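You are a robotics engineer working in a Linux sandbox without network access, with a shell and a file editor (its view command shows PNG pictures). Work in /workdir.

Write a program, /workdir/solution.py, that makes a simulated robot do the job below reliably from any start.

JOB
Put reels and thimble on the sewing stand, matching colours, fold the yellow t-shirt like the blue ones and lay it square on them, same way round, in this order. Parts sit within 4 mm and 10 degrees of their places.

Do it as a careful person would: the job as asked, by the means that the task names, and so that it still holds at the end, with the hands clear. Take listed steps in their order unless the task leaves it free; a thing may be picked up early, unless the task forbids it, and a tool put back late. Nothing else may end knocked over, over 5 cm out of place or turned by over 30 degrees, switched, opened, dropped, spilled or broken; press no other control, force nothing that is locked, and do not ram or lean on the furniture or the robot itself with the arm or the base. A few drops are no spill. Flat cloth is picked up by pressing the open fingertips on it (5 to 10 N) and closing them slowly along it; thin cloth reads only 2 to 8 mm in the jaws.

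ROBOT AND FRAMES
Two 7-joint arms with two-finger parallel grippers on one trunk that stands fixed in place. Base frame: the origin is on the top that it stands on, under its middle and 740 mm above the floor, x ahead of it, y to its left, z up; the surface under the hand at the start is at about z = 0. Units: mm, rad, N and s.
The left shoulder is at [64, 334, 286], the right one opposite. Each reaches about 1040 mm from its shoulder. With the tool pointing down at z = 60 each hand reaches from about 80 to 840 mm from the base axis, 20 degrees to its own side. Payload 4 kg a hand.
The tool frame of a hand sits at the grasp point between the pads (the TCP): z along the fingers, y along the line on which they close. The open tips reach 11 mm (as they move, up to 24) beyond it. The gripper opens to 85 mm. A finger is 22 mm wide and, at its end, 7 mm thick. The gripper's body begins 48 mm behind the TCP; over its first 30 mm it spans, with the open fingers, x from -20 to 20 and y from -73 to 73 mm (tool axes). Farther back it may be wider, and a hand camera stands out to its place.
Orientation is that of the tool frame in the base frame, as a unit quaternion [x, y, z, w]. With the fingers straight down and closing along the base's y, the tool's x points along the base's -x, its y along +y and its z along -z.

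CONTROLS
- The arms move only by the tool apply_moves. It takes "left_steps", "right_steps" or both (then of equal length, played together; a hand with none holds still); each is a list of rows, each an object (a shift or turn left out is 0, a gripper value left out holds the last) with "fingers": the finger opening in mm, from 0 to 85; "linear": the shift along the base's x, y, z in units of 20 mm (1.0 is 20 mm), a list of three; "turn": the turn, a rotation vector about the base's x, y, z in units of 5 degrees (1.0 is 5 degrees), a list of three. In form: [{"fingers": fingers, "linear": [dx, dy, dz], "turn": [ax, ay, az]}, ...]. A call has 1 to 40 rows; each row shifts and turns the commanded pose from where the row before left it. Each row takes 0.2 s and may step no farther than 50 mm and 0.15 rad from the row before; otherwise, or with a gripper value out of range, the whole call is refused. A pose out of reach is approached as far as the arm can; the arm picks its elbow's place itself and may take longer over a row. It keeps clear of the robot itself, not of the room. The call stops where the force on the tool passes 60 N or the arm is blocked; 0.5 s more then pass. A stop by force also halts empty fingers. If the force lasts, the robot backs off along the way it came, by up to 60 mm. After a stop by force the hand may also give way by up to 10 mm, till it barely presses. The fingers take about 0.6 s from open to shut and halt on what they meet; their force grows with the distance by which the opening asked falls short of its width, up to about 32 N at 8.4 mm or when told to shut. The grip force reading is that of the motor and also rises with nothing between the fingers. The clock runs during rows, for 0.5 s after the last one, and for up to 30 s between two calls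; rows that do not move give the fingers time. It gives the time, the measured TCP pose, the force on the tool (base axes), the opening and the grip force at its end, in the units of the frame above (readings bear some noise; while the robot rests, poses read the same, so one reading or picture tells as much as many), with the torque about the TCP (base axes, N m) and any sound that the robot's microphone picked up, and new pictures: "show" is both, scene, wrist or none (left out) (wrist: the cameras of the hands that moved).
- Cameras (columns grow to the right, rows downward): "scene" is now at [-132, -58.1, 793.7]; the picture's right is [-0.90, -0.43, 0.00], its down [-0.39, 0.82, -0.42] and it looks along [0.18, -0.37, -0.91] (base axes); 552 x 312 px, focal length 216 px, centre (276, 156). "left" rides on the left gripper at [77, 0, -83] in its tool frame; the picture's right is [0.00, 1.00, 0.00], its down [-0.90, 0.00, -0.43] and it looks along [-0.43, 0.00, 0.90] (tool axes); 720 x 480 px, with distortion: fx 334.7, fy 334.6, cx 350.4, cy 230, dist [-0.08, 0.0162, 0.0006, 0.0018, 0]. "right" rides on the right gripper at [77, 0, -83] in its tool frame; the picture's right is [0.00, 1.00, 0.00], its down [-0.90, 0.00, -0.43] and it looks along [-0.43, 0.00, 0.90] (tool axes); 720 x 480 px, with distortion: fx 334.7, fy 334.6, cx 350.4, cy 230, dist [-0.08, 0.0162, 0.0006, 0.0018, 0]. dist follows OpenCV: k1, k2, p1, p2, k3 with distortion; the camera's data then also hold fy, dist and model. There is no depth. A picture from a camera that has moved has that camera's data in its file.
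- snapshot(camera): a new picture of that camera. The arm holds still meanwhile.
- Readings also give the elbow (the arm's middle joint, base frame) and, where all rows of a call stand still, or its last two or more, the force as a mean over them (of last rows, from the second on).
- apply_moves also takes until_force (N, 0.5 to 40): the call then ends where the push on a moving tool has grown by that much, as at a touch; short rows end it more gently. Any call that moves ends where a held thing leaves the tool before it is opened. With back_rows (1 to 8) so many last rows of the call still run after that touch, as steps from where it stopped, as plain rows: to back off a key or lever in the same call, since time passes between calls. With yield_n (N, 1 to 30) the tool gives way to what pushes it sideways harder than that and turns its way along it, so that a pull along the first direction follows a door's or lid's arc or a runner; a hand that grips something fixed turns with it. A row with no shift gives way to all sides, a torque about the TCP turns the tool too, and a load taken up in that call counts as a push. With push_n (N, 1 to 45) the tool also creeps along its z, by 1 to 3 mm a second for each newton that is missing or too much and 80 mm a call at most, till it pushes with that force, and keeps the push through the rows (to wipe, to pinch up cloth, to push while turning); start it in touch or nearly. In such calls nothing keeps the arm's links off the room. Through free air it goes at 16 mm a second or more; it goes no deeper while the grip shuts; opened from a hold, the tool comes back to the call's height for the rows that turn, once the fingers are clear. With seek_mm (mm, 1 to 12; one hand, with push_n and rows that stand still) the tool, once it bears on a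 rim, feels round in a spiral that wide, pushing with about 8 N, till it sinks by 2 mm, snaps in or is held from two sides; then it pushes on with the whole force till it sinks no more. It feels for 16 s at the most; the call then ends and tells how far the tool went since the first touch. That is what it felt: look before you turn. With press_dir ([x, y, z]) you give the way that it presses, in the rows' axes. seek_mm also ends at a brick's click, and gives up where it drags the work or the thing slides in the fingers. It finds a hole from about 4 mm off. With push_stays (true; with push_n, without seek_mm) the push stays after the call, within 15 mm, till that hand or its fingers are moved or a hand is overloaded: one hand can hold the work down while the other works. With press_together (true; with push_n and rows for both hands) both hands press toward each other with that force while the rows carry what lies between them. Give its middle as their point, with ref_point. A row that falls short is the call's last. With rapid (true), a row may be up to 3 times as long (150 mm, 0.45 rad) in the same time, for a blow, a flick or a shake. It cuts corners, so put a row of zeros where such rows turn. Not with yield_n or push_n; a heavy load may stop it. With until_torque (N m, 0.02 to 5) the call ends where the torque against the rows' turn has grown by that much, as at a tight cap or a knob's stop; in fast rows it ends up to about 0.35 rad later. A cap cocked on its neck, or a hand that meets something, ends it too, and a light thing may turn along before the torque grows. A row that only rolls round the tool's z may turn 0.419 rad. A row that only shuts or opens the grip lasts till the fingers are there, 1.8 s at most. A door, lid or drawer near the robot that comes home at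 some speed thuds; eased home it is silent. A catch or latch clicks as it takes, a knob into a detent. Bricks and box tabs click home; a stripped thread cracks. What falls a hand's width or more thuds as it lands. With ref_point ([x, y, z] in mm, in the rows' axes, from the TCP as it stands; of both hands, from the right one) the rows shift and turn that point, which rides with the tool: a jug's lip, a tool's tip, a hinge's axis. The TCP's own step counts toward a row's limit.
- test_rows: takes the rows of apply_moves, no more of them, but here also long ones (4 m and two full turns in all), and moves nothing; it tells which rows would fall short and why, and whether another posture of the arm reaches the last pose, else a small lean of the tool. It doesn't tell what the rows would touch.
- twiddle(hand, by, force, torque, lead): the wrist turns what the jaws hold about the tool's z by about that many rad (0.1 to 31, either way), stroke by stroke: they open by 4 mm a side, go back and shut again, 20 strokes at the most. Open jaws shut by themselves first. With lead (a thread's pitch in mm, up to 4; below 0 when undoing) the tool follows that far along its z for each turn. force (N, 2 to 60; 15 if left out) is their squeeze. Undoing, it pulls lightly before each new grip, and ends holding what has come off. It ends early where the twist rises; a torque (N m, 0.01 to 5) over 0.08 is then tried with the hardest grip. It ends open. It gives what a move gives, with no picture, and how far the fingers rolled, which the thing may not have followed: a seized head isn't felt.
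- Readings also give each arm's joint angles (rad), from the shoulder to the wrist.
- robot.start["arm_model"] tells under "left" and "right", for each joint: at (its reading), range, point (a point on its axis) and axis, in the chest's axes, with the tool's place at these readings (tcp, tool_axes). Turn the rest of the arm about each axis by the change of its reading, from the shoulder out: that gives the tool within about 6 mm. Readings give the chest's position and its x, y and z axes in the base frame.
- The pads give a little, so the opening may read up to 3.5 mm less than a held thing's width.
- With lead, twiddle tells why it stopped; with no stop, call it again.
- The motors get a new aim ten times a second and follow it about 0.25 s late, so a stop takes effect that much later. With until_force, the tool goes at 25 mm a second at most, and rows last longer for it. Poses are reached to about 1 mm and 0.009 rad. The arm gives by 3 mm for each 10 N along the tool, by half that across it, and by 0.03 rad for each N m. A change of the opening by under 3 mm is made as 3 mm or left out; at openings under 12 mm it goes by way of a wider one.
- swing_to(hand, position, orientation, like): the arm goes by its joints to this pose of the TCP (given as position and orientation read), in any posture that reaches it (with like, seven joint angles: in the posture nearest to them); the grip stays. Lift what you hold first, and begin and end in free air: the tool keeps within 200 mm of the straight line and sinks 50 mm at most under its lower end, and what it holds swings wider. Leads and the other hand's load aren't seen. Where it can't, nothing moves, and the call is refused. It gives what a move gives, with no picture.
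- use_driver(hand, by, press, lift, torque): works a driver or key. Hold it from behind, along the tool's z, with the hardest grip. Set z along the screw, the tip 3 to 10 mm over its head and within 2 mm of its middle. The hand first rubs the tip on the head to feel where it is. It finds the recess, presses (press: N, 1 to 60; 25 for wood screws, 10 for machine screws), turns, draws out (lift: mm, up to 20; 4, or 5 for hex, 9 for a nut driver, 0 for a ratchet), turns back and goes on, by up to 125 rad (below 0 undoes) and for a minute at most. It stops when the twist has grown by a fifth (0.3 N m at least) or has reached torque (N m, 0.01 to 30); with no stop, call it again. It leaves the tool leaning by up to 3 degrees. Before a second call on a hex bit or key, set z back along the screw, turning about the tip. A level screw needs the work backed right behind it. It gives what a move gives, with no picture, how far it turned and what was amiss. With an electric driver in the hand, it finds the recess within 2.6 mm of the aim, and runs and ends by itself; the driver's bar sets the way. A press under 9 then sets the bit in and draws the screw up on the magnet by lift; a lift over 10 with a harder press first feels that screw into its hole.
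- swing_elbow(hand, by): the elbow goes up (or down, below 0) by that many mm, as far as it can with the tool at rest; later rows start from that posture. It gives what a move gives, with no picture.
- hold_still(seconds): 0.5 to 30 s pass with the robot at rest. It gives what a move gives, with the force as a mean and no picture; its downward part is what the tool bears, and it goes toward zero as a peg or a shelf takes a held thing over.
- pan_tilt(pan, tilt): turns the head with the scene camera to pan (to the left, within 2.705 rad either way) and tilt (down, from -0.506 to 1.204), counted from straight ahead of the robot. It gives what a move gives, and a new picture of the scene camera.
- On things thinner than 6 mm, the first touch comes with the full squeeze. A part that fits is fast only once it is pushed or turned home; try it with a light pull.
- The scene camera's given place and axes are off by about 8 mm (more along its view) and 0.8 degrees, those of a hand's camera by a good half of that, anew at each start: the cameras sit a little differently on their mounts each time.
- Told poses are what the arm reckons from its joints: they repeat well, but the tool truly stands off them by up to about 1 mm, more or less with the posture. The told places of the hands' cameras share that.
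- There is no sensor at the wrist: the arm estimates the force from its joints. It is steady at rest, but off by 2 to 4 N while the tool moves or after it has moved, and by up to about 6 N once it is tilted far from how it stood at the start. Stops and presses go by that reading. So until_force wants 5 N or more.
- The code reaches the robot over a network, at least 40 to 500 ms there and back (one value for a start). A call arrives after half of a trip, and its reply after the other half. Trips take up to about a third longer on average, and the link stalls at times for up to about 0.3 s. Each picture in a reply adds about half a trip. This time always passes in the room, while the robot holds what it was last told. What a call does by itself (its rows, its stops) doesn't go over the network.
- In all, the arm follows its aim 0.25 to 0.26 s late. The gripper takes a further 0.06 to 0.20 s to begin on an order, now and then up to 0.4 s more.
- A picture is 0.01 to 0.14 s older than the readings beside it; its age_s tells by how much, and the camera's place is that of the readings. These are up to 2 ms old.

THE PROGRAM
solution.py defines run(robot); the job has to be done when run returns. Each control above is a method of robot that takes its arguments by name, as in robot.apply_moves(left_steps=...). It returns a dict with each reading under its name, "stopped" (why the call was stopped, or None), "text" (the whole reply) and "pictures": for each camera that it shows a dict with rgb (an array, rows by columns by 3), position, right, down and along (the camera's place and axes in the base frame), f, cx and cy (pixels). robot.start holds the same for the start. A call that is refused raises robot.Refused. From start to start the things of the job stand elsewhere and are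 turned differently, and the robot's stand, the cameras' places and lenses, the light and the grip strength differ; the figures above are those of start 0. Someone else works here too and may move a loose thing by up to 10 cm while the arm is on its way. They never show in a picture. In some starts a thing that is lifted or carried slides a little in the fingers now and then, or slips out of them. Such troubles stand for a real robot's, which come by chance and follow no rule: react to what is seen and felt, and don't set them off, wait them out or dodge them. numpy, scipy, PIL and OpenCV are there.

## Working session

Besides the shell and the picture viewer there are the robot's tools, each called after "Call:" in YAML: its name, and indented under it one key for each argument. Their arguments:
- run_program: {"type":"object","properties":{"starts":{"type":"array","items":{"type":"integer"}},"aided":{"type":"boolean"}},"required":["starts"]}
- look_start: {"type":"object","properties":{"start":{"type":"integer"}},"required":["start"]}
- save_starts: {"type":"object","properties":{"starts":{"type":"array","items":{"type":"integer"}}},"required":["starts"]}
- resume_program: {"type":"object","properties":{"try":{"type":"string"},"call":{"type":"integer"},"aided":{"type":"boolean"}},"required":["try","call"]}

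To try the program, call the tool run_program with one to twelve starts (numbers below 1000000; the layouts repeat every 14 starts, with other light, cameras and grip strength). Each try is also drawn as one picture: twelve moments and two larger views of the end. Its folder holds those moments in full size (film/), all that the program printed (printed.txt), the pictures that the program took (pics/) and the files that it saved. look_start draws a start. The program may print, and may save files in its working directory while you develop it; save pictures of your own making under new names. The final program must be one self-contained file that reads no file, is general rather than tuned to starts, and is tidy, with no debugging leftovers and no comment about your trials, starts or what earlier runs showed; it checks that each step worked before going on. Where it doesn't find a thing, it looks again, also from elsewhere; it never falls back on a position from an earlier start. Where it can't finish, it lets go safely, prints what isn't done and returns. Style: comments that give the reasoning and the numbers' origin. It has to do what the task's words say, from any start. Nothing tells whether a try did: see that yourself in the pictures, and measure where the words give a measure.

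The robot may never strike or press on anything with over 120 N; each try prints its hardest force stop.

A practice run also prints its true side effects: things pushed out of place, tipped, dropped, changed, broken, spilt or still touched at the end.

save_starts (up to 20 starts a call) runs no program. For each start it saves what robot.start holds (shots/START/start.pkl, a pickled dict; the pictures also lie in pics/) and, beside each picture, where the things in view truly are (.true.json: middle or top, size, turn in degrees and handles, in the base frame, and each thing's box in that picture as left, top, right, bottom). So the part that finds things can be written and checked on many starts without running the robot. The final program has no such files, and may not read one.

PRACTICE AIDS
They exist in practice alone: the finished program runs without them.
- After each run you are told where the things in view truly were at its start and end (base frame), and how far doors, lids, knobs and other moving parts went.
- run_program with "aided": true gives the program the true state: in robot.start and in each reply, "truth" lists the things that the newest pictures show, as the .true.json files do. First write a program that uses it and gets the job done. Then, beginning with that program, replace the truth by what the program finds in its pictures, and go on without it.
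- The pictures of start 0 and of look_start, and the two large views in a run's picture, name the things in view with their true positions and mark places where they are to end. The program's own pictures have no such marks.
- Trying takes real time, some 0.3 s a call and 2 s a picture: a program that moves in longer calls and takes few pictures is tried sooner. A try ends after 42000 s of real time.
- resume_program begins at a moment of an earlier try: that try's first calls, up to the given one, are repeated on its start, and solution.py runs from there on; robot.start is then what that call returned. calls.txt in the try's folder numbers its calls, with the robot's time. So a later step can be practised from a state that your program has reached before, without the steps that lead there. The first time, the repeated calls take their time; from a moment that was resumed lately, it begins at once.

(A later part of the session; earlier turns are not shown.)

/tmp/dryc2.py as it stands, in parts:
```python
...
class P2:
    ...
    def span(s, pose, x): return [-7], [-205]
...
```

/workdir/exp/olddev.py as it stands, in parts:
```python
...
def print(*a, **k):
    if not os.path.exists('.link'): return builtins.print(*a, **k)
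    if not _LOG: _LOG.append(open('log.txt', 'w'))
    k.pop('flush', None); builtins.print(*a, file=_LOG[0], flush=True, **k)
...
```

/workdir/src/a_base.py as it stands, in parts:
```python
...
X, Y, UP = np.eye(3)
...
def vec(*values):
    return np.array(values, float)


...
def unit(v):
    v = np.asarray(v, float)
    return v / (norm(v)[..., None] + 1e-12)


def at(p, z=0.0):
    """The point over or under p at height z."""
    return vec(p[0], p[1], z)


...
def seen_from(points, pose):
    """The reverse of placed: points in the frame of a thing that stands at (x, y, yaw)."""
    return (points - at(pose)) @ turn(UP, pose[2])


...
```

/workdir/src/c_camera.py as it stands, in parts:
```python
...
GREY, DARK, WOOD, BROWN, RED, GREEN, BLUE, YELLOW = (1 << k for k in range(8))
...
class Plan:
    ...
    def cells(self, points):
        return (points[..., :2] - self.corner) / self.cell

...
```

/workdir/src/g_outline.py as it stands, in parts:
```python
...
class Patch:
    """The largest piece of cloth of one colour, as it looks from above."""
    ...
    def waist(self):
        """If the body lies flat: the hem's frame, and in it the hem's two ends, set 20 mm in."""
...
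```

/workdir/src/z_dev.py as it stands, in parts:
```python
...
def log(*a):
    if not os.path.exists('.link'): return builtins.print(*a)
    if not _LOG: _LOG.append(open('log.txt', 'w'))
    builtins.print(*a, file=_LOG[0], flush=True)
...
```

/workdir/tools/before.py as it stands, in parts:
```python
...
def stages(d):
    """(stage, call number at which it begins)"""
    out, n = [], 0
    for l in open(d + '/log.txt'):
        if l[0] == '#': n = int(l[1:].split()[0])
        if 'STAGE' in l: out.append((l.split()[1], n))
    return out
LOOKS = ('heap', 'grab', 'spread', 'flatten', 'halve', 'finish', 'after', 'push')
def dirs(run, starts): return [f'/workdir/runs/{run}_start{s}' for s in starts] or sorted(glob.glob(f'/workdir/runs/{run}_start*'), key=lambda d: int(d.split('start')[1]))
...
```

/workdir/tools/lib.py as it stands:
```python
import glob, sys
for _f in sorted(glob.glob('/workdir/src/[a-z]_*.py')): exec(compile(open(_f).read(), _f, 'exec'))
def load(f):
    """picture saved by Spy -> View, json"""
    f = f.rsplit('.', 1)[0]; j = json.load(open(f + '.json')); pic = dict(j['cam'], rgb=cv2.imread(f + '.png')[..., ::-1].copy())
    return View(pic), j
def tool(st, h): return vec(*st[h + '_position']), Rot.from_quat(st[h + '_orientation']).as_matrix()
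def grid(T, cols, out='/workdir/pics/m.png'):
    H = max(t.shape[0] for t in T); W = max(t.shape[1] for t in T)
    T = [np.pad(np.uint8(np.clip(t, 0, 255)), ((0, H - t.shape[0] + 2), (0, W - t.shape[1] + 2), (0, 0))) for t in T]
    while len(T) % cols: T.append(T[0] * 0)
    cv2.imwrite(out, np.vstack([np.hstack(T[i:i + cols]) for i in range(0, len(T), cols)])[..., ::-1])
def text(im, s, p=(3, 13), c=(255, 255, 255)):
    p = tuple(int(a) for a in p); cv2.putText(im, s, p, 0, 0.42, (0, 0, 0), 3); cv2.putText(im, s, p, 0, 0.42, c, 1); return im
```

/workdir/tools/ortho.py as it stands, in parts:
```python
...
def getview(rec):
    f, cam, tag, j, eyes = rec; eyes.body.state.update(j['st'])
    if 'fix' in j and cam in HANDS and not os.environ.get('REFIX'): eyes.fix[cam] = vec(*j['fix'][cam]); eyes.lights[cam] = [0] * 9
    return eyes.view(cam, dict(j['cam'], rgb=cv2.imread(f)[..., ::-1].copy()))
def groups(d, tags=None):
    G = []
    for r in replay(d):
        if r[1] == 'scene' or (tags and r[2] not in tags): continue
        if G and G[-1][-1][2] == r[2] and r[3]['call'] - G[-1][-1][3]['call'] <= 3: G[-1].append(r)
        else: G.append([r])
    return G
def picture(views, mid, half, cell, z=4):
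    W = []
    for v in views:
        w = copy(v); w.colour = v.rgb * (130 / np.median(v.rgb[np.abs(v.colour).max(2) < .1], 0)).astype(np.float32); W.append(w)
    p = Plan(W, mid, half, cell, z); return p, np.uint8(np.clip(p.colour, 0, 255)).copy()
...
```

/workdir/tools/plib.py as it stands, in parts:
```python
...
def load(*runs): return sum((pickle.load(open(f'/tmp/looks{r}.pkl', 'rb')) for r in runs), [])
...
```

View /workdir/pics/m.png

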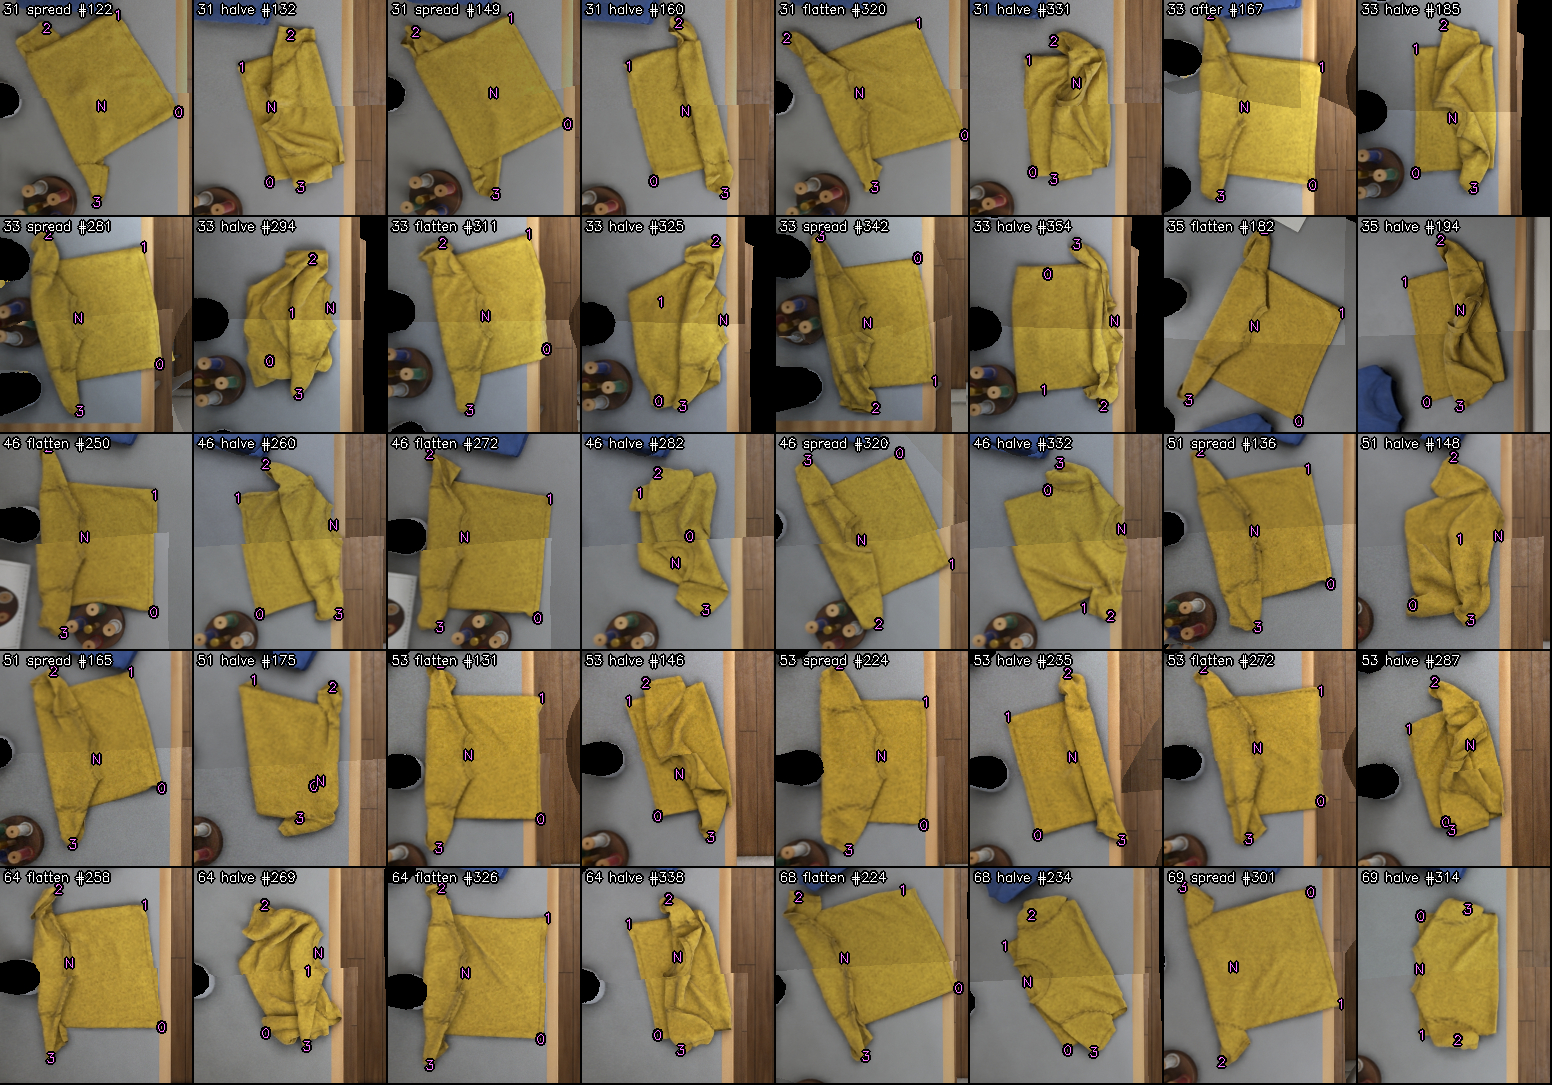

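```bash
cd /workdir && cat > /tmp/hv.py <<'E'
import sys; B = sys.argv[1:]
exec(open('/workdir/tools/before.py').read().split("if __name__ ==")[0])
rows=[]; T=[]
for d in dirs(B[0], []):
    S = stages(d); J = [(f, json.load(open(f))) for f in sorted(glob.glob(d + '/v*.json'))]; L = open(d + '/log.txt').read().split('\n'); G = groups(d, LOOKS)
    for (prev,_),(name, n), (nxt, m) in zip(S, S[1:], S[2:]):
        if name != 'halve': continue
        pre = [j for f, j in J if j['call'] <= n][-1]['truth']['yellow t-shirt']
        hang = [j for f, j in J if n < j['call'] <= m and 'hang' in f]
        pl = [l for l in L if l[:1] == '#' and n < int(l[1:].split()[0]) <= m and ' pinch 12' in l and ' l:' in l and ' r:' in l]
        if not hang or not pl: continue
        l = pl[-1]; P = [vec(*eval(x)) for x in re.findall(r'[lr]:(\[[^\]]*\])', l)]; w = re.findall(r' w([\d.]+)', l); N = vec(*pre['neck'])
        H=[vec(*p) for p in pre['own_corners'][:2]]; v=unit(at(P[0]-P[1])); u=np.cross(UP,v); u*=np.sign(u@(P[0]-H[0]))
        t = hang[0]['truth']['yellow t-shirt']; z0=hang[0]['st']['left_position'][2]-17
        ok=nxt=='finish'
        rows.append((ok,f"{d[-3:]} {n} {prev[:2]} {'ok ' if ok else 'BAD'} {w} hem {np.int_([u@(P[0]-h) for h in H])} neck {round(u@(N-P[0]))} cuffs {np.int_([u@(vec(*c)-P[0]) for c in pre['own_corners'][2:]])} | hang {np.int_([p[2]-z0 for p in t['own_corners']+[t['neck']]])}"))
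        if not ok and prev=='flatten':
            g = [g for g in G if g[0][3]['call'] <= n][-1]; V=[getview(r) for r in g]
            p,im=picture(V,(P[0]+P[1])/2+40*u,vec(150,250),1.25,6); im=im[::-1].copy()
            for q in P:
                for s in (1,-1):
                    c=p.cells(np.array([q+s*a*u+b*v for a,b in((16,11),(23,11),(23,-11),(16,-11))])); c[:,1]=len(im)-c[:,1]; cv2.polylines(im,[np.int32(c)],True,(255,0,0))
            T.append(text(im,f'{d[-2:]} {n}'))
for r in sorted(rows): print(r[1])
grid(T,6)
E
python3 /tmp/hv.py 025
```

```text
t31 122 sp BAD ['4.3', '3.5'] hem [215 216] neck -51 cuffs [-42  88] | hang [-211 -217  -78 -146 -160]
t31 150 sp BAD ['6.7', '6.4'] hem [220 217] neck -86 cuffs [16 30] | hang [-210 -209  -59  -66  -90]
t31 320 fl BAD ['2.9', '3.5'] hem [214 220] neck -6 cuffs [108  53] | hang [-210 -220 -136 -132  -11]
t33 170 fl BAD ['3.2', '4.4'] hem [214 215] neck -20 cuffs [81 21] | hang [-207 -197 -124  -54  -89]
t33 282 sp BAD ['2.0', '1.6'] hem [191 218] neck -11 cuffs [16 37] | hang [-193 -213  -70 -107  -52]
t33 312 fl BAD ['2.8', '2.4'] hem [164 220] neck -40 cuffs [-1 76] | hang [-177 -217  -41 -114  -55]
t33 343 sp BAD ['3.6', '3.2'] hem [218 209] neck -62 cuffs [-47  18] | hang [-223 -223  -27  -81  -74]
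t35 182 fl BAD ['3.7', '3.7'] hem [222 215] neck -18 cuffs [55 61] | hang [-186 -209  -76 -139  -67]
t46 250 fl BAD ['2.8', '5.6'] hem [220 210] neck -32 cuffs [69  9] | hang [-219 -207 -114  -50  -19]
t46 272 fl BAD ['5.2', '1.6'] hem [218 211] neck -2 cuffs [112  31] | hang [-225 -207 -147  -92 -116]
t46 321 sp BAD ['4.8', '5.6'] hem [214 223] neck -32 cuffs [13 10] | hang [-229 -221  -63  -57  -50]
t51 136 sp BAD ['2.9', '4.8'] hem [214 213] neck -42 cuffs [52 -4] | hang [-213 -220  -90  -62  -28]
t51 165 sp BAD ['3.5', '2.6'] hem [215 215] neck -69 cuffs [-22  44] | hang [-220 -222  -44 -100  -55]
t53 133 fl BAD ['3.6', '3.6'] hem [208 201] neck -15 cuffs [63 54] | hang [-208 -208 -149  -98 -100]
t53 224 sp BAD ['3.9', '4.5'] hem [212 217] neck -101 cuffs [  4 -17] | hang [-216 -221  -71  -61  -79]
t53 275 fl BAD ['3.6', '2.4'] hem [155 207] neck -17 cuffs [82 46] | hang [-203 -208 -119 -148  -30]
t64 258 fl BAD ['1.7', '3.1'] hem [215 217] neck 0 cuffs [-1 82] | hang [-214 -220 -130 -111  -20]
t64 326 fl BAD ['3.6', '4.8'] hem [212 217] neck -7 cuffs [62 72] | hang [-209 -209  -86 -157  -87]
t68 224 fl BAD ['2.7', '2.7'] hem [208 193] neck 23 cuffs [54 87] | hang [-202 -223 -128 -142 -202]
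t69 303 sp BAD ['3.9', '2.8'] hem [220 214] neck 29 cuffs [125  95] | hang [-211 -202 -140 -138 -199]
t28 144 fl ok  ['3.5', '3.1'] hem [221 214] neck -7 cuffs [89 51] | hang [-215 -214 -136 -147 -212]
t28 221 sp ok  ['4.3', '3.1'] hem [211 214] neck 151 cuffs [117 115] | hang [-207 -211 -147 -148 -216]
t28 283 sp ok  ['4.7', '3.1'] hem [217 208] neck 183 cuffs [124 123] | hang [-208 -201 -146 -141 -210]
t31 191 fl ok  ['5.2', '3.5'] hem [214 219] neck -19 cuffs [60 58] | hang [-213 -212 -123 -139 -218]
t43 173 fl ok  ['3.2', '3.6'] hem [217 216] neck 11 cuffs [34 85] | hang [-211 -214 -140 -139 -209]
t43 259 fl ok  ['4.8', '2.8'] hem [219 217] neck -3 cuffs [63 46] | hang [-210 -216 -131 -147 -208]
t43 354 fl ok  ['4.4', '3.6'] hem [215 214] neck -1 cuffs [63 67] | hang [-208 -215 -133 -151 -213]
t43 99 sp ok  ['3.2', '4.4'] hem [206 213] neck 127 cuffs [111 110] | hang [-206 -207 -133 -142 -212]
t46 137 sp ok  ['3.6', '2.8'] hem [187 211] neck 30 cuffs [37 62] | hang [-203 -208 -140 -143 -209]
t51 268 fl ok  ['4.5', '3.8'] hem [220 212] neck -1 cuffs [67 84] | hang [-211 -220 -134 -131 -203]
t51 339 fl ok  ['3.5', '3.2'] hem [220 216] neck 2 cuffs [61 63] | hang [-207 -217 -125 -144 -203]
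t52 150 fl ok  ['2.1', '1.7'] hem [176 209] neck -11 cuffs [40 36] | hang [-194 -204 -127 -163 -215]
t52 273 fl ok  ['4.4', '3.6'] hem [135 201] neck -14 cuffs [71 51] | hang [-192 -204 -132 -145 -208]
t52 355 fl ok  ['3.1', '4.4'] hem [106 188] neck 11 cuffs [61 94] | hang [-202 -201 -125 -136 -201]
t53 339 fl ok  ['3.6', '4.8'] hem [192 171] neck 36 cuffs [153  56] | hang [-205 -199 -152 -148 -210]
t64 161 sp ok  ['4.0', '4.0'] hem [214 218] neck 117 cuffs [88 91] | hang [-211 -211 -129 -151 -210]
t68 118 fl ok  ['4.4', '4.4'] hem [205 217] neck 2 cuffs [64 82] | hang [-206 -207 -139 -142 -209]
t68 248 fl ok  ['4.4', '4.1'] hem [182 216] neck 192 cuffs [ 84 128] | hang [-205 -205 -137 -151 -203]
t69 156 sp ok  ['2.1', '3.2'] hem [217 219] neck 59 cuffs [ 97 103] | hang [-208 -210 -136 -142 -201]
t69 331 sp ok  ['3.9', '4.4'] hem [217 215] neck 48 cuffs [92 76] | hang [-209 -223 -133 -139 -201]
```

View /workdir/pics/m.png

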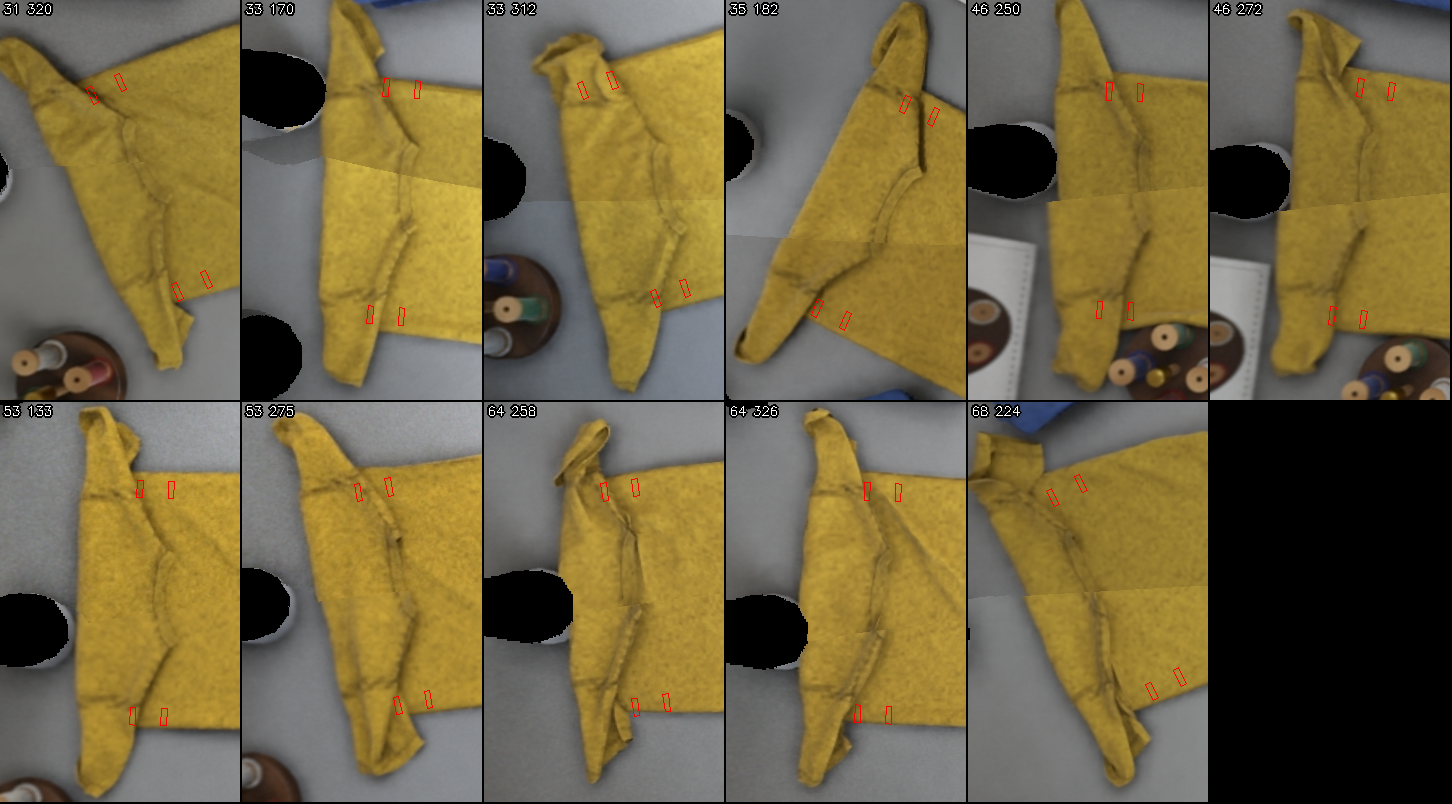

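```bash
cd /workdir && cp -r src old/src_025 && cat > /tmp/hl.py <<'E'
import sys; B = sys.argv[1:]
exec(open('/workdir/tools/before.py').read().split("if __name__ ==")[0])
log=lambda *a:0
rows=[]
for d in dirs(B[0], []):
    S = stages(d); G = groups(d, LOOKS)
    for (prev,_),(name, n), (nxt, m) in zip(S, S[1:], S[2:]):
        if name != 'halve': continue
        g = [g for g in G if g[0][3]['call'] <= n][-1]; V=[getview(r) for r in g]; V=V[-3:] if len(V)%2 else V[-2:]
        t=g[-1][3]['truth']['yellow t-shirt']
        p=Patch(V,at(np.mean(t['own_corners'],0)),YELLOW,brink=g[-1][3]['brink']); w=p.waist()
        if not w: print('none',d,n); continue
        pose,c=w; L=p.span(pose,c[:,0])[0]-c[:,1]
        rows.append((L.min(),f"{d[-3:]} {n} {prev[:2]} {'ok ' if nxt=='finish' else 'BAD'} {np.int_(L)}"))
print('; '.join(r[1] for r in sorted(rows)))
E
python3 /tmp/hl.py 025; cat tools/sub.py; sed -n 149p runs/025_start33/log.txt | cut -c150-420
```

```text
t33 343 sp BAD [254 265]; t51 165 sp BAD [285 263]; t31 122 sp BAD [300 269]; t53 224 sp BAD [269 274]; t31 150 sp BAD [280 277]; t33 312 fl BAD [311 277]; t46 321 sp BAD [289 283]; t51 136 sp BAD [286 297]; t64 258 fl BAD [309 286]; t35 182 fl BAD [310 292]; t46 250 fl BAD [293 304]; t52 150 fl ok  [295 312]; t33 282 sp BAD [303 297]; t33 170 fl BAD [298 311]; t53 275 fl BAD [301 315]; t31 191 fl ok  [302 310]; t31 320 fl BAD [303 315]; t53 133 fl BAD [305 310]; t51 339 fl ok  [319 305]; t64 326 fl BAD [307 306]; t46 272 fl BAD [306 316]; t43 259 fl ok  [310 307]; t52 273 fl ok  [308 317]; t28 144 fl ok  [312 309]; t43 173 fl ok  [322 310]; t51 268 fl ok  [312 310]; t43 354 fl ok  [314 311]; t68 118 fl ok  [318 316]; t68 224 fl BAD [329 317]; t52 355 fl ok  [317 323]; t46 137 sp ok  [341 318]; t53 339 fl ok  [323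 343]; t69 303 sp BAD [331 329]; t69 156 sp ok  [330 342]; t64 161 sp ok  [341 331]; t69 331 sp ok  [348 332]; t43 99 sp ok  [352 351]; t28 221 sp ok  [369 357]; t28 283 sp ok  [373 384]; t68 248 fl ok  [375 386]
def sub(path, old, new):
    path = path if path.startswith(('/', 'tools', 'exp')) else 'src/' + path + '.py'
    s = open(path).read()
    assert s.count(old) == 1, (path, s.count(old), old[:80])
    open(path, 'w').write(s.replace(old, new))
def between(path, first, last, new):
    """replace from `first` up to (not including) `last`; last=None: to the end"""
    path = path if path.startswith(('/', 'tools', 'exp')) else 'src/' + path + '.py'
    s = open(path).read()
    assert s.count(first) == 1, (path, s.count(first), first)
    a = s.index(first); b = len(s) if last is None else s.index(last, a + 1)
    open(path, 'w').write(s[:a] + new + s[b:])
,0.8,1.9,0.4,1.6,-0.2]  ['left hand out of reach, approached as far as the arm can: row 6 (row 6: the arm would meet the other arm; short by 4.0 mm and 0.017 rad)', 'hardest press of base, trunk or arm so far: 120 N', 'stops so far: 1']
```

```bash
cd /workdir && cat > /tmp/t.py <<'E'
exec(open('/workdir/tools/lib.py').read())
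import re
for n in (28,69,68,51):
    d=f'/workdir/runs/025_start{n}'
    f=sorted(glob.glob(d+'/v*_end.json'))[1 if n!=51 else 2]; j=json.load(open(f))
    b=j['truth']['folded blue t-shirt']; y=j['truth']['yellow t-shirt']
    P=[l for l in open(d+'/log.txt') if 'PILE' in l][1]; pose=vec(*map(float,P.split('[')[1].split(']')[0].split()))/(1,1,57.3)
    print({k:v for k,v in b.items() if k not in('box','name')}); print(seen_from(vec(*b['centre']),pose), pose*(1,1,57.3))
    print({k:v for k,v in y.items() if k not in('box','name','own_corners')}); print(seen_from(np.array([at(c) for c in y['corners']]),pose)[:,:2].round().tolist(), seen_from(vec(*y['neck']),pose))
E
python3 /tmp/t.py
```

```text
{'centre': [307.0, 64.0, 31.0], 'size': [189.0, 229.0, 21.0], 'yaw': 69.0, 'tilt': 0, 'foot_top_z': [21.0, 42.0]}
[ -3.2 -94.5  31. ] [219.4  99.6  69.8]
{'centre': [321.0, 62.0, 54.0], 'corners': [[190.0, 9.0, 48.0], [373.0, -52.0, 68.0], [431.0, 116.0, 54.0], [249.0, 184.0, 57.0]], 'top_z': 75.0, 'lies_open': 0.3, 'neck': [214.0, 114.0, 46.0]}
[[-95.0, -4.0], [-89.0, -197.0], [88.0, -193.0], [89.0, 1.0]] [11.6 10.  46. ]
{'centre': [316.0, -3.0, 31.0], 'size': [189.0, 229.0, 21.0], 'yaw': 76.0, 'tilt': 0, 'foot_top_z': [21.0, 42.0]}
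[  1.3 -93.5  31. ] [225.7  21.4  74.1]
{'centre': [328.0, 0.0, 53.0], 'corners': [[200.0, -45.0, 43.0], [398.0, -108.0, 62.0], [443.0, 55.0, 59.0], [238.0, 112.0, 51.0]], 'top_z': 75.0, 'lies_open': 0.27, 'neck': [229.0, 33.0, 58.0]}
[[-71.0, 7.0], [-77.0, -201.0], [92.0, -200.0], [91.0, 13.0]] [12.1  0.  58. ]
{'centre': [222.0, 43.0, 31.0], 'size': [189.0, 229.0, 21.0], 'yaw': 123.0, 'tilt': 0, 'foot_top_z': [21.0, 42.0]}
[ -0.4 -93.9  31. ] [142.8  -7.4 122.7]
{'centre': [238.0, 60.0, 53.0], 'corners': [[106.0, 64.0, 49.0], [195.0, -86.0, 62.0], [361.0, 36.0, 55.0], [255.0, 191.0, 54.0]], 'top_z': 74.0, 'lies_open': 0.3, 'neck': [147.0, -26.0, 43.0]}
[[80.0, -8.0], [-94.0, -1.0], [-81.0, -207.0], [106.0, -202.0]] [-17.9   6.5  43. ]
{'centre': [330.0, -2.0, 31.0], 'size': [189.0, 229.0, 21.0], 'yaw': 69.0, 'tilt': 0, 'foot_top_z': [21.0, 42.0]}
[ -2.2 -93.   31. ] [244.9  35.6  67.5]
{'centre': [344.0, 2.0, 52.0], 'corners': [[215.0, -40.0, 49.0], [402.0, -118.0, 61.0], [462.0, 56.0, 51.0], [266.0, 124.0, 50.0]], 'top_z': 69.0, 'lies_open': 0.28, 'neck': [245.0, 56.0, 58.0]}
[[-81.0, -1.0], [-82.0, -204.0], [102.0, -193.0], [90.0, 14.0]] [18.9  7.7 58. ]
```

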